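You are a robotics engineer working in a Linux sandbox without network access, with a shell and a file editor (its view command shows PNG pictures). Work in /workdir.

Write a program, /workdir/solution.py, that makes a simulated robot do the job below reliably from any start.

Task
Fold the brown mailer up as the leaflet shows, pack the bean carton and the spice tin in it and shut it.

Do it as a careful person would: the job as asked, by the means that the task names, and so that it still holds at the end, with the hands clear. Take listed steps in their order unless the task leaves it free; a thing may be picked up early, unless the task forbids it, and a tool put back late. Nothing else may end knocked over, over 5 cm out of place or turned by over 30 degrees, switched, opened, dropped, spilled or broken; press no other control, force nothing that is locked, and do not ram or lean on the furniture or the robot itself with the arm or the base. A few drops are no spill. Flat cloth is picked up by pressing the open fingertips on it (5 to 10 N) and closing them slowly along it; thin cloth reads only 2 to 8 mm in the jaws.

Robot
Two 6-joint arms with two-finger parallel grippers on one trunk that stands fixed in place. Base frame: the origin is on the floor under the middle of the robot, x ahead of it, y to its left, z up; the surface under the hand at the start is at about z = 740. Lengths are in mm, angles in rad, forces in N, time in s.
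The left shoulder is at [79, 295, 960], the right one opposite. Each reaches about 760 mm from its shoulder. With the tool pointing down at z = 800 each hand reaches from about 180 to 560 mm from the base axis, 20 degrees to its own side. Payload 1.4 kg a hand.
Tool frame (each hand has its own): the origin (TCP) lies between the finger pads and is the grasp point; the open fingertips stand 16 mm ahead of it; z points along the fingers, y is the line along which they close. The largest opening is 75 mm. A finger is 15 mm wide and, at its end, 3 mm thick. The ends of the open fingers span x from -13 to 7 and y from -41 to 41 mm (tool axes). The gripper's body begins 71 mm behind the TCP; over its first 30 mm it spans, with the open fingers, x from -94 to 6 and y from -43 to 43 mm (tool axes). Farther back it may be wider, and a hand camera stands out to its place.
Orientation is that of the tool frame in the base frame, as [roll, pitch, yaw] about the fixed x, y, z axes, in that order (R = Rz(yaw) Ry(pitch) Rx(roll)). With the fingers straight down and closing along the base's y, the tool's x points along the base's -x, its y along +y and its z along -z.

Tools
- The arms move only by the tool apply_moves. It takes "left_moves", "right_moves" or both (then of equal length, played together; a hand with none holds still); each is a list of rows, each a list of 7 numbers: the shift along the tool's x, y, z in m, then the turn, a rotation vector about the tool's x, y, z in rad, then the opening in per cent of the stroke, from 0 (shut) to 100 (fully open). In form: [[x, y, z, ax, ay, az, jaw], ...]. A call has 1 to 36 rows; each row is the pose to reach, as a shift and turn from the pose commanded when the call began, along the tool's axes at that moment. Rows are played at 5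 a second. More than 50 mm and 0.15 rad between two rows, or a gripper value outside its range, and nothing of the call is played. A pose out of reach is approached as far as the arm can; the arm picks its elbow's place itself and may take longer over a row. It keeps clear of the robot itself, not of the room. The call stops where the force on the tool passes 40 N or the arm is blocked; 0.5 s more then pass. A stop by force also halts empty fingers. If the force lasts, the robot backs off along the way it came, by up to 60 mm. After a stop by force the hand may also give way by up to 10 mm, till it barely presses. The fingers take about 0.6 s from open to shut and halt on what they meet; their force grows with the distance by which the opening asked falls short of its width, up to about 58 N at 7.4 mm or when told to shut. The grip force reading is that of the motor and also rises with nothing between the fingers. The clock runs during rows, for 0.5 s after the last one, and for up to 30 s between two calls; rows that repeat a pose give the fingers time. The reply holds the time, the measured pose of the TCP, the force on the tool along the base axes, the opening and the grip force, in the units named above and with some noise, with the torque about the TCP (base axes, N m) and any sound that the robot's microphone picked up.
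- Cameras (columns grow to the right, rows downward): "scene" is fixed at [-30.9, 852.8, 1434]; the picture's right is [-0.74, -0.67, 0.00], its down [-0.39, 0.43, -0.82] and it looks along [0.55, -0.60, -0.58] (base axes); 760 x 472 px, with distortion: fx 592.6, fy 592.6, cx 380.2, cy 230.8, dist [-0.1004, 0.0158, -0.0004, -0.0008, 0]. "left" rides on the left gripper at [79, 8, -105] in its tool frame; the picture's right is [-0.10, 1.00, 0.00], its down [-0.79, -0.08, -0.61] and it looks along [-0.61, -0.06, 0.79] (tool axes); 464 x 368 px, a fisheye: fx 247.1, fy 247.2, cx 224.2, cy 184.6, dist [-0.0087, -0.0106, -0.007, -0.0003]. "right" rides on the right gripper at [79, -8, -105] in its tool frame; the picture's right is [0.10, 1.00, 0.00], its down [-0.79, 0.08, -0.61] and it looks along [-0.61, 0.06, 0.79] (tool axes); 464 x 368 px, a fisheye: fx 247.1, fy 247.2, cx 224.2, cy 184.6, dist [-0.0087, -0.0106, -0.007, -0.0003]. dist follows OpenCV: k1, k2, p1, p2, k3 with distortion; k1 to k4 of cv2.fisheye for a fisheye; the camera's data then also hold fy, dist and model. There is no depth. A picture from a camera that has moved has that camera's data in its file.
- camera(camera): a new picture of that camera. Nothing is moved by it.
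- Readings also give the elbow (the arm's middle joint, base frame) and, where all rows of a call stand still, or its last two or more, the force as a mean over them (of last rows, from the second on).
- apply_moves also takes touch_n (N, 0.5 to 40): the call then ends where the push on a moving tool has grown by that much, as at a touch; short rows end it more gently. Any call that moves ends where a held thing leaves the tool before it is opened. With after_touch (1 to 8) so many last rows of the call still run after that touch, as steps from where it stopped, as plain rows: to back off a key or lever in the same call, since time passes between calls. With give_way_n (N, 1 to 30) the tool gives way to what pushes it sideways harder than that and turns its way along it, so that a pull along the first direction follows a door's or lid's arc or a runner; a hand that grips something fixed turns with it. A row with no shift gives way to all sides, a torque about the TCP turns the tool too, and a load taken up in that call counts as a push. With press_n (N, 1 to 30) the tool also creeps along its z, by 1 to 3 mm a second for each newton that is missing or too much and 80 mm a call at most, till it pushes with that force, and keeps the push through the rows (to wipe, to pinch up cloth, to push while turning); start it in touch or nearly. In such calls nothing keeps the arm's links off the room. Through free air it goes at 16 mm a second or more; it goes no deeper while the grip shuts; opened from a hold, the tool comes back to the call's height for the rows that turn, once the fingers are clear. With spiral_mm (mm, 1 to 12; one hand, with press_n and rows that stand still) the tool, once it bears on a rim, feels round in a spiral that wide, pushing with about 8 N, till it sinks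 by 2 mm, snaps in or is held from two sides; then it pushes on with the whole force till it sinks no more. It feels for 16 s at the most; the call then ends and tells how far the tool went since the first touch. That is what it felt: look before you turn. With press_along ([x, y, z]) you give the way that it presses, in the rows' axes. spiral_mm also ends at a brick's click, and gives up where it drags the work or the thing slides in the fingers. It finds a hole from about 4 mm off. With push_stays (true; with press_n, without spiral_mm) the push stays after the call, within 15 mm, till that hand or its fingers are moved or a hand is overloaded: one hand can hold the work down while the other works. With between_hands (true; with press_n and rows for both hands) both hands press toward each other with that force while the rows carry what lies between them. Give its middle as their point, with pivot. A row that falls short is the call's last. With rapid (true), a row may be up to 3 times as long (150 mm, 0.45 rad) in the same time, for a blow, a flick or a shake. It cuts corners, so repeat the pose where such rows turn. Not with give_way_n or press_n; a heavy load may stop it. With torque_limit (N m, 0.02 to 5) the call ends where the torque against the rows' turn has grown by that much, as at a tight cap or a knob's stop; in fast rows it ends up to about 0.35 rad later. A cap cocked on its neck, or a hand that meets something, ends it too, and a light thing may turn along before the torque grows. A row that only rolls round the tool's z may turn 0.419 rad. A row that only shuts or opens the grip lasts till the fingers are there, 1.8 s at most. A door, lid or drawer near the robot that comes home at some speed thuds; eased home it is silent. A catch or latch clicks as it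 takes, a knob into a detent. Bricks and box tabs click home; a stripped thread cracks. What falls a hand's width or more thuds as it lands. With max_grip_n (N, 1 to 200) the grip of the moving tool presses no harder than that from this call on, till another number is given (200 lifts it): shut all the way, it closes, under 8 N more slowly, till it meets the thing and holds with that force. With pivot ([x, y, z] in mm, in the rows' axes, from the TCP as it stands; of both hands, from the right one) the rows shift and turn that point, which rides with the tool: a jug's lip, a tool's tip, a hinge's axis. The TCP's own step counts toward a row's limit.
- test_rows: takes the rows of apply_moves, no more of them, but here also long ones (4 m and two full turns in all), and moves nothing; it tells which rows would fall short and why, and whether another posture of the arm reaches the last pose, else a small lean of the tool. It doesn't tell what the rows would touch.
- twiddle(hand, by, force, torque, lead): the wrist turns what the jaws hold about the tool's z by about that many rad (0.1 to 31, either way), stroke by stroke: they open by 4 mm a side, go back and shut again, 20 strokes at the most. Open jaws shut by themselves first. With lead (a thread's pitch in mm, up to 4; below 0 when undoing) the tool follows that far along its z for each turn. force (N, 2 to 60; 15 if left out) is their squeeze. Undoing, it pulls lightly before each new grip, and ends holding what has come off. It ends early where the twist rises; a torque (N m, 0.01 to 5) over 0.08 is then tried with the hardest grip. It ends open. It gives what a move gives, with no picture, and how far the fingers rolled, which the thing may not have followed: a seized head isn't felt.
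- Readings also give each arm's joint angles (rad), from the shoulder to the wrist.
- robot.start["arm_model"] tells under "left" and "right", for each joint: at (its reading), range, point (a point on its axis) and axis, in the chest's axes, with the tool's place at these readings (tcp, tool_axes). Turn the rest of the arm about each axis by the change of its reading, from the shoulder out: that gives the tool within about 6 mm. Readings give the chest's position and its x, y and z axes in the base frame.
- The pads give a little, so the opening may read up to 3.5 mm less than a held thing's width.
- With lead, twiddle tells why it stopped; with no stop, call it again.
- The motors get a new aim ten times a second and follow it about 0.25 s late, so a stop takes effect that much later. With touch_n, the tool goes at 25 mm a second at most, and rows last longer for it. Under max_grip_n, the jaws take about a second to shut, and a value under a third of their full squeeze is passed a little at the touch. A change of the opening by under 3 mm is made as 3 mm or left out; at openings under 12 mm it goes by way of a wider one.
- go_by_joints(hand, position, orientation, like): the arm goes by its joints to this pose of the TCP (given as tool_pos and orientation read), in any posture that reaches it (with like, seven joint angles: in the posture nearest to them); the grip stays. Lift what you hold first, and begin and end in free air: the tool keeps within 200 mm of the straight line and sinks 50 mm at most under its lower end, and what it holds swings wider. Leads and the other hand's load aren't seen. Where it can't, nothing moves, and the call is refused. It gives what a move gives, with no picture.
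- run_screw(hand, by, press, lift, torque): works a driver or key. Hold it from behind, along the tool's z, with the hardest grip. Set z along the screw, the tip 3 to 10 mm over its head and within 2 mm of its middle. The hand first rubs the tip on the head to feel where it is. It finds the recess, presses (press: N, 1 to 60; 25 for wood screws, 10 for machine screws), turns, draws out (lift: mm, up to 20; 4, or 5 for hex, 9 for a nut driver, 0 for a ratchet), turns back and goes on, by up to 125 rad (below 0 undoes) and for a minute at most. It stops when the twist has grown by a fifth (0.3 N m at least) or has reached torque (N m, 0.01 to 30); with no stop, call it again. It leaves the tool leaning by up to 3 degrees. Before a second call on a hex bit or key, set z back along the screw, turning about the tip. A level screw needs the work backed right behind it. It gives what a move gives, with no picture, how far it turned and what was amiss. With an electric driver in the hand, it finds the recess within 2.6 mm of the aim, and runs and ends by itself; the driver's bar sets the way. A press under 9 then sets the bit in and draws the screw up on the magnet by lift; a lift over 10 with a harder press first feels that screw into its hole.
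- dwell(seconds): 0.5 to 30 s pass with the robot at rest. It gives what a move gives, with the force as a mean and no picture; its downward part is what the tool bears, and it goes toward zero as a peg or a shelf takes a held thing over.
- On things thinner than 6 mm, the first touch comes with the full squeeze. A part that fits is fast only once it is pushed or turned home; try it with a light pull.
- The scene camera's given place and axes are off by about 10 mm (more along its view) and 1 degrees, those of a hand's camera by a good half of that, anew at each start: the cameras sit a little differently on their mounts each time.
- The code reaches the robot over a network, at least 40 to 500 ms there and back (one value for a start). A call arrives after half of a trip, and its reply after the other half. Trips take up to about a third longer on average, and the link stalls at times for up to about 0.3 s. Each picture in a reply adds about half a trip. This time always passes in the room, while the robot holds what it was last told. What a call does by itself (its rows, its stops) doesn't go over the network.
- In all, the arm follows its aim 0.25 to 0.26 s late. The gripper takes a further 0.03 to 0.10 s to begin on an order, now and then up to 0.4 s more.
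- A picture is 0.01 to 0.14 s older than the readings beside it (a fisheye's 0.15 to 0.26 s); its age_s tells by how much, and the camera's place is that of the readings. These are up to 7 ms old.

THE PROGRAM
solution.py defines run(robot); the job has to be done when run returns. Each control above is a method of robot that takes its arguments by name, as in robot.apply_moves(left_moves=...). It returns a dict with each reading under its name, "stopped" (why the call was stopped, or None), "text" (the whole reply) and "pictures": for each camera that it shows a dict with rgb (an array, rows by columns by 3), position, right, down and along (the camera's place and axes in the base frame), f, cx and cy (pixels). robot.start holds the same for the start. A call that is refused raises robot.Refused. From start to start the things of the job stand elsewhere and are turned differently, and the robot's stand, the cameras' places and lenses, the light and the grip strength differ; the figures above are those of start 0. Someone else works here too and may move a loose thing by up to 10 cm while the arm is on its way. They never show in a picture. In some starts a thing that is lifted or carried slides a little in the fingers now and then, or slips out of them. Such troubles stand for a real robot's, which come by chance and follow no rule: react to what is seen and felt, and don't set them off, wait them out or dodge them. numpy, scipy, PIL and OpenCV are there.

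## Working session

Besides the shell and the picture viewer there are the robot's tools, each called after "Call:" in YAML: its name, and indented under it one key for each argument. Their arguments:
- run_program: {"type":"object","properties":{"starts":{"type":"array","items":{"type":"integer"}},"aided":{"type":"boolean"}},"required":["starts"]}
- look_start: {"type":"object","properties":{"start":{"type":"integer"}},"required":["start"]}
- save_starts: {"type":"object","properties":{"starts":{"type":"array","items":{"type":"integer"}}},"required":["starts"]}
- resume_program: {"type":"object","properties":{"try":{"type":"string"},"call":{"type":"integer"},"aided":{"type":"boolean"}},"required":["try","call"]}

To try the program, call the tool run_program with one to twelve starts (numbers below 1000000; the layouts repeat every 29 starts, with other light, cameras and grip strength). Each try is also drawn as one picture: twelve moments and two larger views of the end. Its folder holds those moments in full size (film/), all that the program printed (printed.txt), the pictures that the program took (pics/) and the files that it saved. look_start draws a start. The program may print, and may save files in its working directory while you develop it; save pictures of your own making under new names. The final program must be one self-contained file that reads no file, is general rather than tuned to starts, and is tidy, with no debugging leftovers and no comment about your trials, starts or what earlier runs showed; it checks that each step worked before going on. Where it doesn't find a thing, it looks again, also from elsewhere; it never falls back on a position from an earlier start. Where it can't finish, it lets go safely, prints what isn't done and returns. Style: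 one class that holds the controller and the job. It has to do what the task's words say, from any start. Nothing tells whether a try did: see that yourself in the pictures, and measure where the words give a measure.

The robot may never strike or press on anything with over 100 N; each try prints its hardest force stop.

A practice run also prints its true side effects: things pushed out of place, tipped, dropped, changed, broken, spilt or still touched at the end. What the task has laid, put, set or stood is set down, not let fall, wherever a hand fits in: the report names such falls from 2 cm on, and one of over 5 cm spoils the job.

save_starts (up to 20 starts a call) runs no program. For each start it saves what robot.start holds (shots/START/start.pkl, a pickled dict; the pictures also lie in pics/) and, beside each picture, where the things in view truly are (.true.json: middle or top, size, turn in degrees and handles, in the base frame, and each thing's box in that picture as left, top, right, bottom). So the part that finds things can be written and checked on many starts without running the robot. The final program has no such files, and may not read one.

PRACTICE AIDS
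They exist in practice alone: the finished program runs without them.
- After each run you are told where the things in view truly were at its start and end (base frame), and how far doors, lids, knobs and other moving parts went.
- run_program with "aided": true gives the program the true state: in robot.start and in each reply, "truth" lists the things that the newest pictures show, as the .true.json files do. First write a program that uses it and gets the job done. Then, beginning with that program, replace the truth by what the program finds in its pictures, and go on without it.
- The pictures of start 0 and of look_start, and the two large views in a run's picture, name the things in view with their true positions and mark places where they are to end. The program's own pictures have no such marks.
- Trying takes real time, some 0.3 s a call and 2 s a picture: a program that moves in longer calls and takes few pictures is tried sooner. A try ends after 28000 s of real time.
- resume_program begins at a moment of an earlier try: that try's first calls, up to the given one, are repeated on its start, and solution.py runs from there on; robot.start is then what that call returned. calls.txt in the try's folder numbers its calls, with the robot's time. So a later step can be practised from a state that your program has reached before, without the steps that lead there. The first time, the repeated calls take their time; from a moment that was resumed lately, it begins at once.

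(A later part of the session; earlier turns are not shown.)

```bash
cd /workdir; cat src/00_head.py src/10_model.py
```

```text
"""Folds a roll-end mailer up from its flat blank, packs a carton and a tin in it and shuts it.

Lengths are in mm, forces in N, angles in degrees (joint angles in rad). The mailer's own frame
lies on the table under the middle of its floor, y toward the lid and x toward its right side.
"""
import re
from collections import namedtuple
from copy import deepcopy
from functools import partial
from itertools import product
from types import SimpleNamespace

import cv2
import numpy as np
from numpy.lib.stride_tricks import sliding_window_view
from numpy.linalg import inv, norm
from scipy.linalg import block_diag
from scipy.ndimage import map_coordinates
from scipy.sparse.csgraph import shortest_path
from scipy.spatial import KDTree
from scipy.spatial.distance import cdist
from scipy.spatial.transform import Rotation

HANDS = ('left', 'right')
SIDES = (1, -1)
TABLE = 740.0
UP = np.array([0.0, 0.0, 1.0])
TIP = np.array([5.0, 0.0, 16.0])                    # the fingertips' middle in the tool frame
STROKE = 75.0
JOINTS = [0, 1, 3, 4, 5, 6]                         # the readings that belong to real joints
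STIFFNESS = np.array([300, 330, 330, 16, 16, 9.0])  # N m per rad
FRICTION = np.radians([.07, .3, .17, .8, .8, .7])   # how far a joint trails its command
SAG = np.radians([0, 0, 0, .45, 0, -.15])
WRIST = np.array([[88, 0, -122, 18], [-45, 0, -235, 48], [-112, 0, -175, 33], [-44, 0, -80, 50]])
TRUNK = 178                                         # the balls of WRIST stay ahead of this x
LEVERS = np.array([400, 350, 300, 200, 170, 110.0])  # how far a rad of each joint moves the hand
LINK_BALLS = np.array([(1.5, 50), (1.75, 53), (2, 66), (2.25, 58), (2.5, 50), (2.75, 52), (3, 47),
                       (4, 52), (5, 35)])           # place along the chain of joints, radius
HAND_BALLS = np.array([(-44, 0, -130, 32), (-68, 18, -86, 33), (-20, 18, -86, 33), (45, 0, -120, 16),
                       (84, 0, -120, 20), (-24, 10, -42, 28), (-6, 4, -10, 15), (3, 1, 10, 6.0)])
DETOURS = ((0, 40, 0), (0, 110, 0), (0, 200, 0), (50, 0, 0), (120, 0, 0), (120, 80, 0), (0, 0, 70),
           (0, 60, 150), (0, 160, 150))             # back along the fingers, up, outward

Way = namedtuple('Way', 'axes tip force gap')


class Snag(Exception):
    """A step has not worked."""


def vec(*values):
    return np.array(values, float)


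def unit(v):
    return np.asarray(v, float) / norm(v)


def cos_sin(degrees):
    return np.cos(np.radians(degrees)), np.sin(np.radians(degrees))


def wrap(degrees):
    return (degrees + 180) % 360 - 180


def spin(vector):
    return cv2.Rodrigues(np.asarray(vector, float))[0]


def unspin(axes):
    return Rotation.from_matrix(axes).as_rotvec()


def rx(degrees):
    return spin([np.radians(degrees), 0, 0])


def ry(degrees):
    return spin([0, np.radians(degrees), 0])


def rz(degrees):
    return spin([0, 0, np.radians(degrees)])


def pose(axes=np.eye(3), origin=(0, 0, 0)):
    matrix = np.eye(4)
    matrix[:3, :3], matrix[:3, 3] = axes, origin
    return matrix


def flat_pose(x, y, yaw):
    return pose(rz(yaw), (x, y, TABLE))


def yaw_of(frame):
    return np.degrees(np.arctan2(frame[1, 0], frame[0, 0]))


def twist(six):
    return pose(spin(six[3:]), six[:3])


def untwist(frame):
    return np.r_[frame[:3, 3], unspin(frame[:3, :3])]


def hinged(point, axis, degrees):
    axes = spin(np.radians(degrees) * np.asarray(axis, float))
    return pose(axes, point - axes @ point)


def apply(frame, points):
    return np.asarray(points, float) @ frame[:3, :3].T + frame[:3, 3]


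def aim(azimuth, tilt):
    """Tool axes whose fingers lean by tilt from straight down toward the azimuth."""
    return rz(azimuth) @ ry(-tilt) @ np.diag([-1.0, 1, -1])


def shifted(way, step):
    return way._replace(tip=way.tip + step)


def blend(a, b, share):
    """The way that lies this share of the way from a to b."""
    return Way(a.axes @ spin(share * unspin(a.axes.T @ b.axes)),
               *(u + share * (v - u) for u, v in zip(a[1:], b[1:])))


def chain(arm, q):
    """The tool's pose at these joint angles, and the joints' axes and places."""
    frame, axes, points = np.eye(4), [], []
    for axis, point, angle in zip(arm.axes, arm.points, q - arm.zero):
        axes.append(frame[:3, :3] @ axis)
        points.append(apply(frame, point))
        frame = frame @ hinged(point, axis, np.degrees(angle))
    return frame @ arm.tool, np.array(axes), np.array(points)


def forward(arm, q):
    return chain(arm, q)[0]


def jacobian(frame, axes, points):
    return np.r_[np.cross(axes, frame[:3, 3] - points).T, axes.T]


def way_at(arm, q):
    frame = forward(arm, q)
    return Way(frame[:3, :3], apply(frame, TIP) + arm.shift, np.zeros(3), None)


def balls(arm, q, gap):
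    """Middles and radii of balls that cover the arm, from the shoulder out to the fingertips."""
    frame, _, points = chain(arm, q)
    links = np.transpose([np.interp(LINK_BALLS[:, 0], range(6), along) for along in points.T])
    half = HAND_BALLS + np.outer(HAND_BALLS[:, 2] > -50, (0, gap / 2, 0, 0))
    hand = np.r_[half, half * (1, -1, 1, 1)]
    return np.r_[links, apply(frame, hand[:, :3])] + arm.shift, np.r_[LINK_BALLS[:, 1], hand[:, 3]]


def inverse(arm, way, q=None):
    """Joint angles that put the fingertips at the way, or None."""
    origin = way.tip - way.axes @ TIP
    if q is None:
        bearing = np.arctan2(*(origin - arm.points[0])[1::-1])
        q = vec(bearing * arm.axes[0, 2], .7, 1.4, 1, 1.57, 0)
    weight = vec(1, 1, 1, 200, 200, 200)
    for _ in range(60):
        frame, axes, points = chain(arm, q)
        error = weight * np.r_[origin - frame[:3, 3], unspin(way.axes @ frame[:3, :3].T)]
        if norm(error) < .05:
            return q
        slopes = jacobian(frame, axes, points) * weight[:, None]
        step = np.linalg.solve(slopes.T @ slopes + 25 * np.eye(6), slopes.T @ error)
        q = np.clip(q + step * min(1, .4 / np.abs(step).max()), *arm.limits.T)
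    return None
def orthonormal(matrix):
    left, _, right = np.linalg.svd(matrix)
    return left @ right


def camera_pose(picture):
    axes = np.c_[picture['right'], picture['down'], picture['along']]
    return pose(orthonormal(axes), picture['position'])


def mirrored(outline):
    return [(-x, y) for x, y in outline[::-1]]


def make_panels():
    """Each panel's parent, a point and the axis of its hinge, and its outline in the blank."""
    middle = {
        'floor': (None, 0, [(103.3, -61.6), (103.3, 61.6)]),
        'front': ('floor', -61.6, [(10, -129), (100, -129), (100, -61.6)]),
        'back': ('floor', 61.7, [(100, 61.7), (100, 129.6)]),
        'lid': ('back', 129.6, [(92, 129.6), (92, 249.3)]),
        'tuck': ('lid', 249.3, [(86, 249.3), (86, 292), (81, 304), (69, 310.5)])}
    sides = {
        'front ear': ('front', 100, [(100, -128), (131, -125), (155.5, -112), (155.5, -67),
                                     (100, -66)]),
        'back ear': ('back', 100, [(100, 66), (155.5, 67), (155.5, 112), (131, 125), (100, 128)]),
        'wing': ('lid', 92, [(92, 133), (110, 140.2), (122.3, 149.5), (133.3, 161.5), (143, 174.8),
                             (149, 185), (149, 222), (92, 243)]),
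        'outer': ('floor', 103.3, [(103.3, -62), (171.3, -62), (171.3, 62), (103.3, 62)]),
        'ridge': ('outer', 171.3, [(171.3, -58.5), (178, -58.5), (178, 58.5), (171.3, 58.5)]),
        'inner': ('ridge', 178, [(178, -58.5), (242, -55.7), (242, -45), (245, -42), (245, -23),
                                 (242, -20), (242, 20), (245, 23), (245, 42), (242, 45),
                                 (242, 55.7), (178, 58.5)])}
    panels = {name: (parent, vec(0, y, 0), vec(np.sign(y), 0, 0), np.array(half + mirrored(half)))
              for name, (parent, y, half) in middle.items()}
    for name, (parent, x, outline) in sides.items():
        for side in (1, -1):
            panels[name, side] = ((parent, side) if parent in sides else parent,
                                  vec(side * x, 0, 0), vec(0, -side, 0),
                                  np.array(outline if side > 0 else mirrored(outline)))
    return panels


PANELS = make_panels()
HINGES = list(PANELS)[1:]
WALLS = {-1: 'front', 1: 'back'}
NOTCHES = {'front ear': ((163, -68), (173, -79)), 'back ear': ((163, 68), (173, 79)),
           'wing': ((122, 137), (140, 143)), 'tuck': ((94, 250), (106, 258))}


NOTCH_PAIRS = [((first, side), (second, -side))[::order] for side in (1, -1) for order in (1, -1)
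               for first, second in (('front ear', 'wing'), ('front ear', 'tuck'),
                                     ('front ear', 'back ear'), ('wing', 'wing'))]
BENCH = flat_pose(435, 0, -90)
BOWS = [vec(x, side * y) for x, y in ((0, 0), (0, 50), (-25, 100), (-40, 150)) for side in (-1, 1)]
UNDER_LID = ((57, 335, 60), (57, 330, 7), (57, 275, 7), (70, 262, 60), (74, 240, 105), (74, 214, 133),
             (74, 191, 98), (72, 155, 45), (67, 139, 23), (63, 124, 9))    # lean, y and z
WALL_ROOM = [(-47, -190), (60, -190), (140, 330), (140, 400), (20, 460), (-47, 460)]
SIDE_ROOM = [(226, -125), (385, -58), (385, 45), (305, 95)]    # what the hands sweep, low down


def panel_frames(folds):
    """Each panel's middle plane in the mailer's frame."""
    frames = {'floor': pose(origin=1.5 * UP)}
    for name in HINGES:
        parent, point, axis, _ = PANELS[name]
        frames[name] = frames[parent] @ hinged(point, axis, folds[name])
    return frames


def side_wall(side):
    return [(name, side) for name in ('outer', 'ridge', 'inner')]


def between(start, goal):
    """Poses on the table that lead from the start to the goal in small steps."""
    turn = wrap(yaw_of(goal) - yaw_of(start))
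    count = 1 + int(max(norm(goal[:3, 3] - start[:3, 3]), 3.5 * abs(turn)) / 14)
    return [pose(rz(turn * share) @ start[:3, :3], (start + share * (goal - start))[:3, 3])
            for share in np.linspace(0, 1, count + 1)]


def notch_track(notch, frames):
    """Where a fingertip goes that enters a notch and rides in it through the frames."""
    name, side = notch
    inside, outside = (vec(side * x, y, 0) for x, y in NOTCHES[name])
    return np.array([apply(frames[0], outside), *[apply(frame, inside) for frame in frames]])


def across(lean, tilt=10):
    """Fingers that close along the mailer's y, leaning to its front by lean and to its left."""
    return rx(-lean) @ aim(180, tilt)


def along(lean, tilt):
    """Fingers that close along the mailer's x, leaning to its left by lean and to its back."""
    return ry(lean) @ aim(90, tilt)


def in_plane(slant):
    """Fingers that straddle the lid or the tuck from above, slanting in from its right side."""
    return rz(-slant) @ rx(90)


PIN = along(0, 40)      # the bulk of a hand that pins the floor thus faces the lid

Item = namedtuple('Item', 'name colour size hand tilt berth lean squeeze')
ITEMS = (Item('spice tin', 'red', (76, 50, 18), 'right', 35, (58, 6, 90), -9, 16),
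         Item('bean carton', 'cream', (110, 55, 23), 'left', 22, (-27, 17, 0), 17, 11))

Flap = namedtuple('Flap', 'name spot slants push lean')
WING = Flap(('wing', 1), (134, 181), (55, 72), 4, 9)
TUCK = Flap('tuck', (30, 296), (45, 45), 6.5, 6)
CLAMP = WING._replace(spot=(114, 194), slants=(72, 72))
```

```bash
cd /workdir; cat src/20_sight.py
```

```text
def solid(points):
    return np.c_[points, np.zeros(len(points))][:, :3]


def hull(points):
    return cv2.convexHull(np.float32(points[:, :2]))[:, 0]


def sampled(corners, step=4.0):
    """Points along a closed outline."""
    corners = solid(corners)
    sides = []
    for a, b in zip(corners, np.roll(corners, -1, 0)):
        count = int(np.ceil(norm(b - a) / step))
        sides.append(a + np.outer(np.arange(count) + .5, b - a) / count)
    return np.concatenate(sides)


def shape_of(outlines, thickness=0, step=4.0):
    """Faces for the edge search: points along their outlines, and the face that owns each."""
    rims = [sampled(outline, step) for outline in outlines]
    owners = np.repeat(np.arange(len(rims)), [len(rim) for rim in rims])
    return Shape(np.concatenate(rims), owners, thickness)


def filled(outlines, step):
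    """Points along the outlines and all over their faces, and the face that owns each."""
    faces = []
    for outline in outlines:
        grid = product(*map(np.arange, outline.min(0) + step / 2, outline.max(0), (step, step)))
        inner = [point for point in grid if cv2.pointPolygonTest(np.float32(outline), point, False) > 0]
        faces.append(np.r_[sampled(outline, step), solid(np.reshape(inner, (-1, 2)))])
    return Shape(np.concatenate(faces), np.repeat(np.arange(len(faces)), list(map(len, faces))), 0)


def footprint(item):
    return vec(*item.size[:2]) / 2 * [(1, 1), (-1, 1), (-1, -1), (1, -1)]


def block(item):
    corners, height = footprint(item), item.size[2]
    sides = [[(*a, 0), (*b, 0), (*b, height), (*a, height)]
             for a, b in zip(corners, np.roll(corners, 1, 0))]
    return shape_of([[(*corner, height) for corner in corners], *sides], step=2.5)


def finger_outline(side):
    """A finger of the open hand as its camera sees it."""
    inner = [(-42.6, 0, -40), (-22.2, 0, -10), (-15.4, 0, 0), (-11, 0, 5), (-3.5, 0, 12),
             (5, 0, 16.3)]
    outer = [(5, 2, 16.3), (6.5, 2.95, 14.5), (6.5, 4.8, 5), (6.5, 7.3, -10), (6.5, 10.9, -20),
             (6.5, 23.4, -50), (6.5, 24.85, -56)]
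    return (np.array(inner + outer) + [0, STROKE / 2, 0]) * [1, side, 1]


Shape = namedtuple('Shape', 'points owners thickness')
Match = namedtuple('Match', 'shape normals targets tried')
BLANK = [outline for *_, outline in PANELS.values()]
MAILER = shape_of(BLANK, 3)
FACES = filled(BLANK, 13)
FINGERS = shape_of([finger_outline(1), finger_outline(-1)], step=2)
WOBBLE = vec(.6, .6, .6, .002, .002, .002)      # how far one picture's camera may be off
MOUNT_SPREAD = vec(5, 5, 5, .008, .008, .008)
ARM_SPREAD = np.r_[np.radians([.6, .7, .7, 3.5, 1.5, 2.5]), 2.5, 2.5, 2.5, MOUNT_SPREAD, 2.5, 1.5, 1.5, .004]
HOME = np.radians([-6, 6, 99, 76, 90, -6])      # a posture in which the readings are nearly true
SURVEY = ((310, 330, 960, 0, 0), (400, 330, 1010, 0, 20), (420, 110, 1000, -10, 20),
          (330, 100, 930, -20, -5), (400, 60, 844, -90, 0), (300, 20, 834, 0, 10),
          (420, 100, 854, 20, -15), (350, 30, 864, -70, -5), (300, 250, 900, 60, 0))


def project(lens, points):
    """Pixels of points that are given in the frame of a fisheye camera."""
    radius = np.hypot(points[..., 0], points[..., 1]) + 1e-9
    angle = np.arctan2(radius, points[..., 2])
    focus, column, row, *bends = lens
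    bend = np.polyval([*bends[::-1], 1], np.minimum(angle, 1.2) ** 2)
    return points[..., :2] * (focus * angle * bend / radius)[..., None] + [column, row]


def lookup(image, pixels, outside=np.nan):
    return map_coordinates(image, [pixels[..., 1], pixels[..., 0]], order=1, cval=outside)


def ramp(values, low, high):
    return np.clip((values - low) / (high - low), 0, 1)


def placed(shape, frames):
    frames = np.asarray(frames)[np.minimum(shape.owners, len(frames) - 1)]
    return np.einsum('nij,nj->ni', frames[:, :3, :3], shape.points) + frames[:, :3, 3]


def painted(size, outlines):
    mask = np.zeros(size, np.uint8)
    for outline in outlines:
        cv2.fillPoly(mask, [np.int32(outline * 16)], 1, shift=4)
    return mask


def split(shape, values):
    return np.split(values, np.flatnonzero(np.diff(shape.owners)) + 1)


def hand_mask(size, lens, mount, gap):
    """The pixels that the camera's own hand hides."""
    finger = np.array([(7, 0, 17), (7, 4, 17), (-4, 0, 13), (-16, 0, 0), (-46, 0, -40),
                       (-94, 0, -57), (7, 26, -56), (7, 0, -56)]) + [0, gap / 2, 0]
    body = np.array([(x, y, z) for x in (7, -94) for y in (-55, 55) for z in (-56, -200)])
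    hulls = []
    for corners in (finger, finger * [1, -1, 1], body):
        shares = np.linspace(0, .5, 4)[:, None, None, None]
        points = (shares * corners + (1 - shares) * corners[:, None]).reshape(-1, 3)
        hulls.append(hull(project(lens, apply(inv(mount), points))))
    return cv2.dilate(painted(size, hulls), np.ones((7, 7))) > 0


def tones(rgb):
    """How warm, how red and how light each pixel is."""
    red, green, blue = cv2.split(np.log(cv2.GaussianBlur(np.float32(rgb), (0, 0), .7) + 4))
    return np.array([red - blue, red - green, (red + green + blue) / 3])


def likeness(view, colour):
    """How much each pixel looks like the colour, from 0 to 1; not a number where it is hidden."""
    warm, red, light = view.tones
    share = {'brown': ramp(warm, .03, .39) * ramp(red, .5, .35), 'red': ramp(red, .15, .6),
             'cream': ramp(warm, .03, .22) * ramp(red, .15, .1) + ramp(warm, -.05, -.3)}[colour]
    dark = (light < np.percentile(light, 80) - .8) & (share < .5)
    return np.where(view.hidden | dark | (light < 2.8), np.nan, share)


def match_edges(image, shape, lens, frames, window):
    """Find the shape's silhouette in the image, within the window of where the frames put it."""
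    points = placed(shape, frames)
    pixels = project(lens, points)
    outlines = split(shape, pixels)
    normals = []
    for outline in outlines:
        run = (np.roll(outline, -1, 0) - np.roll(outline, 1, 0))[:, ::-1] * [1, -1]
        normals.append(run / (norm(run, axis=1)[:, None] + 1e-9) * np.sign((run * outline).sum()))
    normals = np.concatenate(normals)
    steps = np.eye(4, 3, -1)[3] * shape.thickness / 2
    shift = ((project(lens, placed(shape._replace(points=shape.points + steps), frames)) - pixels)
             * normals).sum(1)
    pixels = pixels + np.abs(shift)[:, None] * normals
    mask = np.float32(painted(image.shape, outlines))
    clear = lookup(mask, pixels[:, None] + normals[:, None] * vec(2, 3.5, 5)[:, None], 1).max(1) < .3
    offsets = np.arange(-window - 2.5, window + 2.6, .5)
    profile = lookup(image, pixels[clear, None] + normals[clear, None] * offsets[:, None])
    fall = sliding_window_view(profile, 11, 1) @ vec(1, 1, 1, 1, 1, 0, -1, -1, -1, -1, -1) / 5
    tried = np.isfinite(fall[:, 2 * window]).sum()
    fall, offsets = np.nan_to_num(fall, nan=-1), offsets[5:-5]
    best = np.clip((fall * (1 - .3 * np.abs(offsets) / window)).argmax(1), 1, len(offsets) - 2)
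    before, peak, after = (fall[np.arange(len(best)), best + step] for step in (-1, 0, 1))
    found = (peak > .35) & (np.minimum(before, after) > 0) & (peak > np.maximum(before, after) - .02)
    offset = offsets[best] + np.clip(.25 * (after - before) / np.maximum(2 * peak - before - after, 1e-6), -.5, .5)
    kept = np.flatnonzero(clear)[found]
    edges = Shape(shape.points[kept] + np.sign(shift[kept])[:, None] * steps, shape.owners[kept], 0)
    return Match(edges, normals[kept], (pixels * normals).sum(1)[kept] + offset[found], tried)


def misfit(match, lens, frames):
    return (project(lens, placed(match.shape, frames)) * match.normals).sum(1) - match.targets


def fit_edges(sights, arrange, spreads, windows):
    """The corrections with which shapes best meet their edges in the images.

    A sight is an image and a shape. From corrections of about the size of the spreads, arrange
    gives each sight's lens and its frames in the camera. Also gives the share of edges that agree.
    """
    def setups(scaled):
        return [(lens, twist(wobble * WOBBLE) @ np.asarray(frames)) for (lens, frames), wobble in
                zip(arrange(scaled[:count] * spreads), scaled[count:].reshape(-1, 6))]

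    def misfits(scaled):
        return np.concatenate([misfit(match, *setup) for match, setup in zip(matches, setups(scaled))])

    count = len(spreads)
    scaled = np.zeros(count + 6 * len(sights))
    nudges = block_diag(np.eye(count), np.tile(np.eye(6), len(sights))) / 100
    for window in windows:
        matches = [match_edges(*sight, *setup, window) for sight, setup in zip(sights, setups(scaled))]
        errors = misfits(scaled)
        slopes = np.array([misfits(scaled + nudge) - errors for nudge in nudges]).T * 100
        ends = np.cumsum([len(match.targets) for match in matches])[:-1]
        slopes = np.c_[slopes[:, :count], block_diag(*np.split(slopes[:, count:], ends))]
        step, scatter = np.zeros(len(scaled)), max(.5, window / 5)
        for width in (3, 2, 1, 1):
            left = errors + slopes @ step
            weighted = slopes.T / (4 * scatter ** 2 * (1 + (left / width / scatter) ** 2))
            step = -np.linalg.solve(weighted @ slopes + np.eye(len(step)), weighted @ errors + scaled)
        scaled = scaled + step
    fit_edges.last = scaled, left
    return scaled[:count] * spreads, (np.abs(left) < 1).sum() / max(40, sum(m.tried for m in matches))


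PLAN = np.stack(np.meshgrid(np.arange(120, 900, 4.0), np.arange(-680, 640, 4.0), indexing='ij'), -1)


def from_above(view, image, height=0):
    """The image drawn onto the plan of the table."""
    points = np.dstack([PLAN, np.full(PLAN.shape[:2], TABLE + height)])
    return lookup(image, project(view.lens, apply(inv(view.camera), points)))


def plan_evidence(views, colour, height=0):
    """From 1 where the plan has the colour to -1 where it has not."""
    seen = np.array([from_above(view, likeness(view, colour), height) for view in views])
    return np.nansum(2 * ramp(seen, .4, .8) - 1, 0) / np.maximum(np.isfinite(seen).sum(0), 1)


def search_plan(evidence, outlines):
    """The pose at which the outlines best cover the evidence, and how well, from 0 to 1."""
    half = int(np.abs(np.concatenate(outlines)).max() / 3.4) + 5
    best = -np.inf, None
    for yaw in range(0, 360, 5):
        turned = [(outline @ rz(yaw)[:2, :2].T / 4 + half)[:, ::-1] for outline in outlines]
        inside = painted((2 * half + 1,) * 2, turned)
        ring = grown(inside, 16) - grown(inside, 4)
        kernel = (inside / inside.sum() - ring / ring.sum()) / 2
        score = cv2.filter2D(evidence, -1, kernel, borderType=cv2.BORDER_CONSTANT)
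        if score.max() > best[0]:
            best = score.max(), flat_pose(*PLAN.reshape(-1, 2)[score.argmax()], yaw)
    return best[::-1]


def cells(points):
    return (np.asarray(points)[..., :2] - PLAN[0, 0])[..., ::-1] / 4


def covered(frames, outlines):
    """The cells of the plan that the outlines cover in any of the frames."""
    return painted(PLAN.shape[:2], [cells(apply(frame, solid(outline)))
                                    for frame in frames for outline in outlines])


def depth_in(mask):
    """How far each cell of the plan lies inside the mask."""
    return 4 * cv2.distanceTransform(np.uint8(mask > 0), cv2.DIST_L2, 5)


def grown(mask, margin):
    return np.uint8(depth_in(mask == 0) <= margin)


def least(field, points):
    """The lowest value that a field over the plan has at the points."""
    return map_coordinates(field, cells(points).T[::-1], order=1, mode='nearest').min()


def bare_table(views, blank):
    """The cells of the plan that show the plain top on which the blank lies, and its near edge."""
    grain = []
    for view in views:
        light = np.float32(view.tones[2])
        fine = np.abs(light - cv2.GaussianBlur(light, (0, 0), 2.5))
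        grain.append(from_above(view, np.where(view.hidden, np.nan, fine)))
    grain = np.ma.median(np.ma.masked_invalid(grain), 0).filled(1)
    ahead = PLAN[..., 0]
    edge = ahead[(np.median(grain, 1) > .024) & (ahead[:, 0] < 360)].max(initial=ahead.min())
    plain = (cv2.medianBlur(np.uint8(grain < .03), 5) | grown(blank, 18)) & (ahead > edge)
    labels = cv2.connectedComponents(grown(depth_in(plain) > 32, 32))[1]
    return labels == np.bincount(labels[blank > 0]).argmax(), edge


def nudged(frame, x, y, yaw):
    return pose(rz(yaw) @ frame[:3, :3], frame[:3, 3] + (x, y, 0))


def finger_sight(views):
    light = np.median([view.tones[2] for view in views], 0)
    return -2 * np.exp(light - np.percentile(light, 80)), FINGERS


def table_tone(views):
    """The warmth and redness of the grey table in these views."""
    warm, red, light = (np.array([from_above(view, np.where(view.hidden, np.nan, view.tones[index]))
                                  for view in views]) for index in range(3))
    table = light > np.nanmedian(light)
    return vec(np.percentile(warm[table], 40), np.percentile(red[table], 40), 0)


def corrected(arm, change):
    """The arm with corrections to its joints' zeros, its place, its camera's mount and its lens."""
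    bias, offset, mount, lens = np.split(change, [6, 9, 15])
    offset = offset + (forward(arm, HOME + arm.bias) - forward(arm, HOME + arm.bias + bias))[:3, 3]
    return SimpleNamespace(**{**vars(arm), 'bias': arm.bias + bias, 'offset': arm.offset + offset,
                              'shift': arm.offset + offset, 'mount': twist(mount) @ arm.mount,
                              'lens': arm.lens + np.r_[lens, 0, 0, 0]})


def camera_at(arm, q):
    return pose(origin=arm.offset) @ forward(arm, q + arm.bias) @ arm.mount
```

```bash
cd /workdir; cat src/30_motion.py src/40_look.py
```

```text
class Packer:
    """The controller and the job."""

    def __init__(self, robot):
        self.robot = robot
        self.reply = robot.start
        self.arms = {hand: self.new_arm(hand) for hand in HANDS}
        self.box = BENCH
        self.folds = dict.fromkeys(HINGES, 0.0)
        self.places = {}
        self.table, self.room, self.edge = None, np.full(PLAN.shape[:2], 99.0), None
        self.clicks, self.tabs, self.packed = 0, dict.fromkeys(SIDES, 0), set()
        self.pinned = None
        self.assign('right')

    # ---- Arms

    def new_arm(self, hand):
        model, chest = self.reply['arm_model'][hand], vec(*self.reply['chest position'])
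        read, picture = self.read_pose(hand), self.reply['pictures'][hand]
        arm = SimpleNamespace(
            zero=np.array(model['at'])[JOINTS], limits=np.array(model['range'])[JOINTS],
            points=np.array(model['point'])[JOINTS] + chest,
            axes=np.array([unit(model['axis'][joint]) for joint in JOINTS]),
            tool=pose(orthonormal(np.transpose(model['tool_axes'])), model['tcp'] + chest),
            mount=inv(read) @ camera_pose(picture), grey=np.zeros(3),
            lens=vec(picture['f'], picture['cx'], picture['cy'], *picture['dist']),
            bias=np.zeros(6), offset=np.zeros(3), shift=np.zeros(3), drift=np.zeros(6), told=read)
        arm.q = arm.pull = self.read_joints(hand)
        arm.way = Way(read[:3, :3], apply(read, TIP), np.zeros(3), STROKE)
        return arm

    def read_pose(self, hand):
        axes = Rotation.from_euler('xyz', self.reply[hand + '_orientation']).as_matrix()
        return pose(axes, self.reply[hand + '_tool_pos'])

    def read_joints(self, hand):
        return np.array(self.reply[hand + '_joint angles'])[JOINTS]

    def read_force(self, hand):
        return np.array(self.reply.get(hand + '_mean force', self.reply[hand + '_wrist_force']))

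    def read_gap(self, hand):
        return self.reply[hand + '_finger_gap']

    def tool_pose(self, hand):
        """Where the tool truly is, as far as is known."""
        arm = self.arms[hand]
        return pose(origin=arm.shift) @ forward(arm, self.read_joints(hand) + arm.bias)

    def call(self, control, **arguments):
        self.reply = getattr(self.robot, control)(**arguments)
        self.clicks += self.reply['text'].count('click')
        return self.reply

    def picture(self, camera):
        return self.robot.camera(camera=camera)['pictures'][camera]

    def reaches(self, hand, way, margin=.2):
        """Whether the hand gets to the way well within its joints' ranges and off the trunk."""
        arm = self.arms[hand]
        if ((WRIST[:, :3] - TIP) @ way.axes[0] + way.tip[0] - WRIST[:, 3]).min() < TRUNK:
            return False
        q = inverse(arm, shifted(way, 12 * unit(way.tip - arm.points[1])))
        return q is not None and np.abs(arm.limits.T - q).min() > margin

    def command(self, arm, way):
        """The pose to ask of the soft joints so that the tips get to the way with its force."""
        q = inverse(arm, way, arm.q)
        if q is None:
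            raise Snag('a pose is out of reach')
        wrench = np.r_[way.force, np.cross(way.axes @ TIP, way.force)]
        pull = q + jacobian(*chain(arm, q)).T @ wrench / 1000 / STIFFNESS
        arm.drift = np.clip(arm.drift + (pull - arm.pull) / (.4 * FRICTION), -1, 1)
        arm.q, arm.pull, arm.way = q, pull, way
        return forward(arm, pull - arm.bias + SAG + FRICTION * arm.drift)

    def settle(self, hand):
        """Take the place where the hand has got to as its aim."""
        arm = self.arms[hand]
        arm.q = arm.pull = self.read_joints(hand) + arm.bias
        arm.way = shifted(way_at(arm, arm.q), -arm.shift)._replace(gap=arm.way.gap)

    def legs(self, ways):
        """Per leg of the ways, each moving hand's aim; a pin answers the working hand's push."""
        last = {hand: self.arms[hand].way for hand in HANDS}
        for index in range(max(map(len, ways.values()))):
            leg = {}
            for hand, path in ways.items():
                way = path[min(index, len(path) - 1)]
                leg[hand] = way._replace(tip=way.tip - self.arms[hand].shift,
                                         gap=last[hand].gap if way.gap is None else way.gap)
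            if self.pinned and self.helper not in ways:
                answer = leg[self.worker].force * [-.6, -.6, 0] - self.pinned * UP
                leg[self.helper] = last[self.helper]._replace(force=answer)
            last.update(leg)
            yield leg

    def play(self, ways, step=30, hold=0, **options):
        """Move the hands through their ways together, by at most step a row."""
        rows = []
        for leg in self.legs(ways):
            starts = {hand: self.arms[hand].way for hand in leg}
            count = max(max(norm(b.tip - a.tip) / step, norm(unspin(a.axes.T @ b.axes)) / .13,
                            norm(b.force - a.force) / 5, .5)
                        for a, b in zip(starts.values(), leg.values()))
            for share in np.linspace(0, 1, int(np.ceil(count - .01)) + 1)[1:]:
                row = {}
                for hand in leg:
                    way = blend(starts[hand], leg[hand], share)
                    row[hand] = self.command(self.arms[hand], way), way.gap
                rows += self.bridge(rows[-1] if rows else None, row)
        rows += rows[-1:] * hold
        while rows:
            rows = self.bridge(None, rows[0]) + rows[1:]
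            rows = rows[self.send(rows[:36], options):]

    def bridge(self, before, row):
        """The row, after as many rows as the controller needs between it and the one before."""
        starts = {hand: before[hand][0] if before else self.arms[hand].told for hand in row}
        steps = {hand: untwist(inv(starts[hand]) @ row[hand][0]) for hand in row}
        count = 1 + int(max(max(norm(s[:3]) / 48, norm(s[3:]) / .145) for s in steps.values()))
        return [{hand: (starts[hand] @ twist(steps[hand] * index / count), row[hand][1])
                 for hand in row} for index in range(1, count + 1)]

    def send(self, rows, options):
        """Play rows of poses and gaps; gives how many were played."""
        moves = {}
        for hand in rows[0]:
            back = inv(self.arms[hand].told)
            moves[hand + '_moves'] = [
                (untwist(back @ row[hand][0]) / [1000, 1000, 1000, 1, 1, 1]).tolist()
                + [float(np.clip(100 * row[hand][1] / STROKE, 0, 100))] for row in rows]
            self.arms[hand].told = rows[-1][hand][0]
        reply = self.call('apply_moves', **moves, **options)
        if not reply['stopped'] and 'out of reach' not in reply['text']:
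            return len(rows)
        for hand in HANDS:
            self.arms[hand].told = self.read_pose(hand)
        slipped = re.search(r'row (\d+).*held thing left', reply['text'])
        if slipped:
            return max(1, int(slipped[1]))
        for hand in HANDS:
            self.settle(hand)
        self.pinned = None
        raise Snag(reply['stopped'] or 'a pose is out of reach')

    def surfaces(self):
        """Points all over the mailer and the items, as they are known to stand."""
        points = [apply(self.box, placed(FACES, list(panel_frames(self.folds).values())))]
        return np.concatenate(points + [apply(place, block(item).points)
                                        for item, place in self.places.items() if place is not None])

    def clearance(self, hand, load):
        """A function that tells how near the arm comes to anything at given joint angles."""
        arm, other = self.arms[hand], self.arms[HANDS[hand == 'left']]
        others, sizes = balls(other, other.q, other.way.gap)
        things = KDTree(self.surfaces())

        def at(q):
            middles, radii = balls(arm, q, arm.way.gap)
            radii[-1] += load
            gaps = np.minimum(things.query(middles)[0], (cdist(middles, others) - sizes).min(1))
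            x, y, z = middles[6:].T
            near = [z - TABLE, np.hypot(np.maximum(x - 157, 0), np.maximum(z - 1000, 0)),
                    lookup(self.room, cells(middles[6:]), 99) + np.maximum(z - TABLE - 300, 30)]
            gaps[6:] = np.min([gaps[6:], *near], 0)
            return (gaps - radii).min()

        return at

    def find_path(self, hand, way, load):
        """Joint angles that lead to the way, the shortest of the paths that keep best clear."""
        arm, clearance = self.arms[hand], self.clearance(hand, load)
        nodes = [arm.q, inverse(arm, shifted(way, -arm.shift))]
        if nodes[1] is None:
            raise Snag('a pose is out of reach')
        tried = {}
        while True:
            lengths = cdist(nodes * LEVERS, nodes * LEVERS) + 1
            for edge, cost in tried.items():
                lengths[edge] = lengths[edge[::-1]] = lengths[edge] + cost
            before = shortest_path(lengths, indices=1, return_predecessors=True)[1]
            edges = [(0, before[0])]
            while edges[-1][1] != 1:
                edges.append((edges[-1][1], before[edges[-1][1]]))
            fresh = [edge for edge in edges if edge not in tried]
            for a, b in fresh:
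                steps = np.linspace(nodes[a], nodes[b], 2 + int(lengths[a, b] / 20))
                cramps = [max(0, 22 - clearance(q)) ** 2 for q in steps]
                tried[a, b] = tried[b, a] = np.mean(cramps) * lengths[a, b] / 8
            if len(nodes) == 2 and tried[0, 1] > 30:
                nodes += self.detours(arm, nodes)
            elif not fresh:
                return np.concatenate([
                    np.linspace(nodes[a], nodes[b], 2 + int(norm((nodes[a] - nodes[b]) * LEVERS) / 32))[1:]
                    for a, b in edges])

    def detours(self, arm, ends):
        """Joint angles with the hand drawn back, up or to its own side from both ends of a move."""
        nodes, side = [], vec(0, np.sign(arm.points[0, 1]), 0)
        for q in (*ends, np.mean(ends, 0)):
            way = way_at(arm, q)
            nodes += [inverse(arm, shifted(way, up * UP - back * way.axes[:, 2] + out * side), q)
                      for back, up, out in DETOURS]
            nodes += [np.clip(q - rise * vec(0, .3, .3, -.3, 0, 0), *arm.limits.T) for rise in (1, 2)]
        return [q for q in nodes if q is not None]

    def jump(self, hand, way, load=0):
        """Go to a way through free air, with a load that reaches this far round the fingertips."""
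        arm = self.arms[hand]
        gap = arm.way.gap if way.gap is None else min(way.gap, arm.way.gap)
        path = [way_at(arm, q)._replace(gap=gap) for q in self.find_path(hand, way, load)]
        self.play({hand: path + [way]}, step=45)

    # ---- Moves in the mailer's frame

    def assign(self, worker, side=1):
        """Name the working hand; with side -1 all ways are mirrored to the mailer's left."""
        self.worker, self.helper = worker, HANDS[worker == 'left']
        self.mirror = vec(side, 1, 1)

    def way(self, axes, tip, force=(0, 0, 0), gap=None):
        frame = self.box[:3, :3] * self.mirror
        return Way(frame @ axes * self.mirror[[1, 0, 2]], apply(self.box, tip * self.mirror),
                   frame @ force, gap)

    def work(self, *ways, **options):
        self.play({self.worker: ways}, **options)

    def help(self, *ways, **options):
        self.play({self.helper: ways}, **options)

    def tip(self, hand):
        return apply(inv(self.box) @ self.tool_pose(hand), TIP) * self.mirror

    def land(self, hand, way):
        """Lower the fingertips onto the surface on which the way lies, and learn their height."""
        self.play({hand: [way._replace(tip=way.tip + 7 * UP)]})
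        for depth in range(-3, 16, 2):
            self.play({hand: [way._replace(tip=way.tip - depth * UP)]}, step=3, hold=1)
            height = apply(self.tool_pose(hand), TIP)[2] - way.tip[2]
            push = self.read_force(hand)[2]
            if push > 9 or (push > 4.5 and height + depth > 2.5):
                self.arms[hand].shift = self.arms[hand].shift - (height + .07 * push) * UP
                return
        raise Snag('the fingers have met no surface')

    def bear_down(self, hand, way, push):
        """Press the fingertips on a surface; gives the force to ask for that push."""
        arm = self.arms[hand]
        self.land(hand, way)
        self.settle(hand)
        anchor = arm.way._replace(tip=arm.way.tip + arm.shift)
        self.play({hand: [anchor._replace(force=-.6 * push * UP)]}, hold=1)
        asked = push * np.clip(.6 * push / max(self.read_force(hand)[2], 1), .5, 1.5)
        self.play({hand: [anchor._replace(force=-asked * UP)]}, hold=1)
        return asked

    def pin(self, axes, x, y, push=20):
        """Hold the mailer's floor down with the helping hand while the other one works."""
        self.jump(self.helper, self.way(axes, (x, y, 50), gap=0))
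        self.pinned = self.bear_down(self.helper, self.way(axes, (x, y, 3)), push)

    def let_up(self, hand, height=25):
        arm = self.arms[hand]
        eased = arm.way._replace(tip=arm.way.tip + arm.shift, force=np.zeros(3))
        self.play({hand: [eased, eased._replace(tip=eased.tip + height * UP)]})

    def unpin(self, height=25):
        self.pinned = None
        self.let_up(self.helper, height)

    # ---- Looking

    def view(self, hand):
        """A picture from the hand at rest."""
        self.call('dwell', seconds=.5)
        return self.develop(SimpleNamespace(hand=hand, rgb=self.picture(hand)['rgb'],
                                            q=self.read_joints(hand), gap=self.read_gap(hand)))

    def develop(self, view):
        """Give the view its camera's pose and its colours, as far as the hand is known."""
        arm = self.arms[view.hand]
        view.lens, view.camera = arm.lens, camera_at(arm, view.q)
        view.hidden = hand_mask(view.rgb.shape[:2], arm.lens, arm.mount, view.gap)
        view.tones = tones(view.rgb) - arm.grey[:, None, None]
        return view

    def calibrate(self, views):
        """Learn from views of the flat blank where it lies and where the hands truly are."""
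        def arms_with(change):
            return {hand: corrected(self.arms[hand], own)
                    for hand, own in zip(HANDS, np.split(change[3:], 2))}

        def arrange(change):
            arms, blank = arms_with(change), nudged(box, *change[:3]) @ pose(origin=1.5 * UP)
            return ([(arm.lens, [inv(arm.mount)]) for arm in arms.values()]
                    + [(arms[view.hand].lens, [inv(camera_at(arms[view.hand], view.q)) @ blank])
                       for view in views])

        sights = []
        for hand, arm in self.arms.items():
            own = [view for view in views if view.hand == hand]
            sights.append(finger_sight(own))
            change, _ = fit_edges(sights[-1:], lambda change: [(arm.lens, [inv(twist(change) @ arm.mount)])],
                                  MOUNT_SPREAD, (28, 14, 7, 3))
            arm.mount = twist(change) @ arm.mount
            arm.grey = arm.grey + table_tone([self.develop(view) for view in own])
        views = [self.develop(view) for view in views]
        box, _ = search_plan(plan_evidence(views, 'brown'), BLANK)
        sights += [(likeness(view, 'brown'), MAILER) for view in views]
        change, agreed = fit_edges(sights, arrange, np.r_[30, 30, 6, ARM_SPREAD, ARM_SPREAD],
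                                   (36, 24, 16, 10, 6, 3, 3))
        self.box, self.arms = nudged(box, *change[:3]), arms_with(change)
        return agreed

    def look_around(self, hand, spots):
        """Views from spots that are given for the left hand."""
        side, views = 1 if hand == 'left' else -1, []
        for x, y, z, azimuth, tilt in spots:
            self.jump(hand, Way(aim(side * azimuth, tilt), vec(x, side * y, z), np.zeros(3), None))
            views.append(self.view(hand))
        self.stand_by(hand)
        return views

    def stand_by(self, hand):
        self.jump(hand, Way(aim(0, 0), vec(310, 330 if hand == 'left' else -330, 940), np.zeros(3), None))

    def survey(self):
        """Find the blank, the table's free top and the items."""
        self.stand_by('right')
        for _ in range(3):
            arms = deepcopy(self.arms)
            views = [view for hand in HANDS for view in self.look_around(hand, SURVEY)]
            if self.calibrate(views) > .6:
                break
            for hand in HANDS:
                self.arms[hand] = arms[hand]
                self.arms[hand].told = self.read_pose(hand)
        else:
            raise Snag('the blank is not to be seen')
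        for hand in HANDS:
            self.settle(hand)
        self.map_table([self.develop(view) for view in views])
        self.choose_places()

    def map_table(self, views):
        """Find the items, and chart how far the table's edges and the furniture are."""
        table, self.edge = bare_table(views, covered([self.box], BLANK))
        ahead = PLAN[..., 0] - self.edge
        self.table = depth_in(grown(table, 60) & (ahead > 0))
        for item in ITEMS:
            self.places[item] = self.locate(item, views)
            if self.places[item] is not None:
                table = table | grown(covered([self.places[item]], [footprint(item)]), 45)
        holes = cv2.connectedComponents(np.uint8(table == 0))[1]
        table = table | (np.bincount(holes.ravel())[holes] < 1200)
        self.table = depth_in(table & (ahead > 0))
        self.room = depth_in(table | (ahead < 70)) - depth_in((table == 0) & (ahead >= 70))

    def locate(self, item, views):
        """Where the item lies on the table in these views, or None."""
        evidence = plan_evidence(views, item.colour, item.size[2] / 2)
        place, score = search_plan(np.where(self.table > 0, evidence, -1), [footprint(item)])
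        change, agreed = fit_edges(
            [(likeness(view, item.colour), block(item)) for view in views],
            lambda change: [(view.lens, [inv(view.camera) @ nudged(place, *change)]) for view in views],
            vec(10, 10, 10), (12, 8, 4, 3))
        self.last = score, agreed
        return nudged(place, *change) if score > .25 and agreed > .3 else None

    def vantage(self, hand, target, offset):
        """A way from which the camera, offset from the target, has it in the picture's clear half."""
        axes = aim(np.degrees(np.arctan2(-offset[1], -offset[0])),
                   np.degrees(np.arctan2(norm(offset[:2]), offset[2])) - 19)
        return Way(axes, target + offset + axes @ (TIP - self.arms[hand].mount[:3, 3]), np.zeros(3), None)

    def glance(self, target, offset, *hinges):
        """Look at a point of the mailer with the working hand, to see how these hinges stand."""
        self.jump(self.worker, self.vantage(self.worker, apply(self.box, target * self.mirror),
                                            self.box[:3, :3] @ (offset * self.mirror)))
        self.track([self.view(self.worker)], hinges)

    def inspect(self, *hinges):
        """Look at the whole mailer from both sides, to see where it is and how these hinges stand."""
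        points = apply(self.box, placed(MAILER, list(panel_frames(self.folds).values())))
        middle, views = (points.min(0) + points.max(0)) / 2, []
        for hand, side in zip(HANDS, (1, -1)):
            self.jump(hand, self.vantage(hand, middle, vec(max(-150, 270 - middle[0]), side * 270, TABLE + 320 - middle[2])))
            views.append(self.view(hand))
        self.track(views, hinges)

    def track(self, views, hinges):
        pass

    def height(self, name):
        """How high the far edge of a panel stands above the table."""
        outline = solid(PANELS[name][3])
        far = outline[norm(np.cross(outline - PANELS[name][1], PANELS[name][2]), axis=1).argmax()]
        return apply(panel_frames(self.folds)[name], far)[2] - 1.5
```

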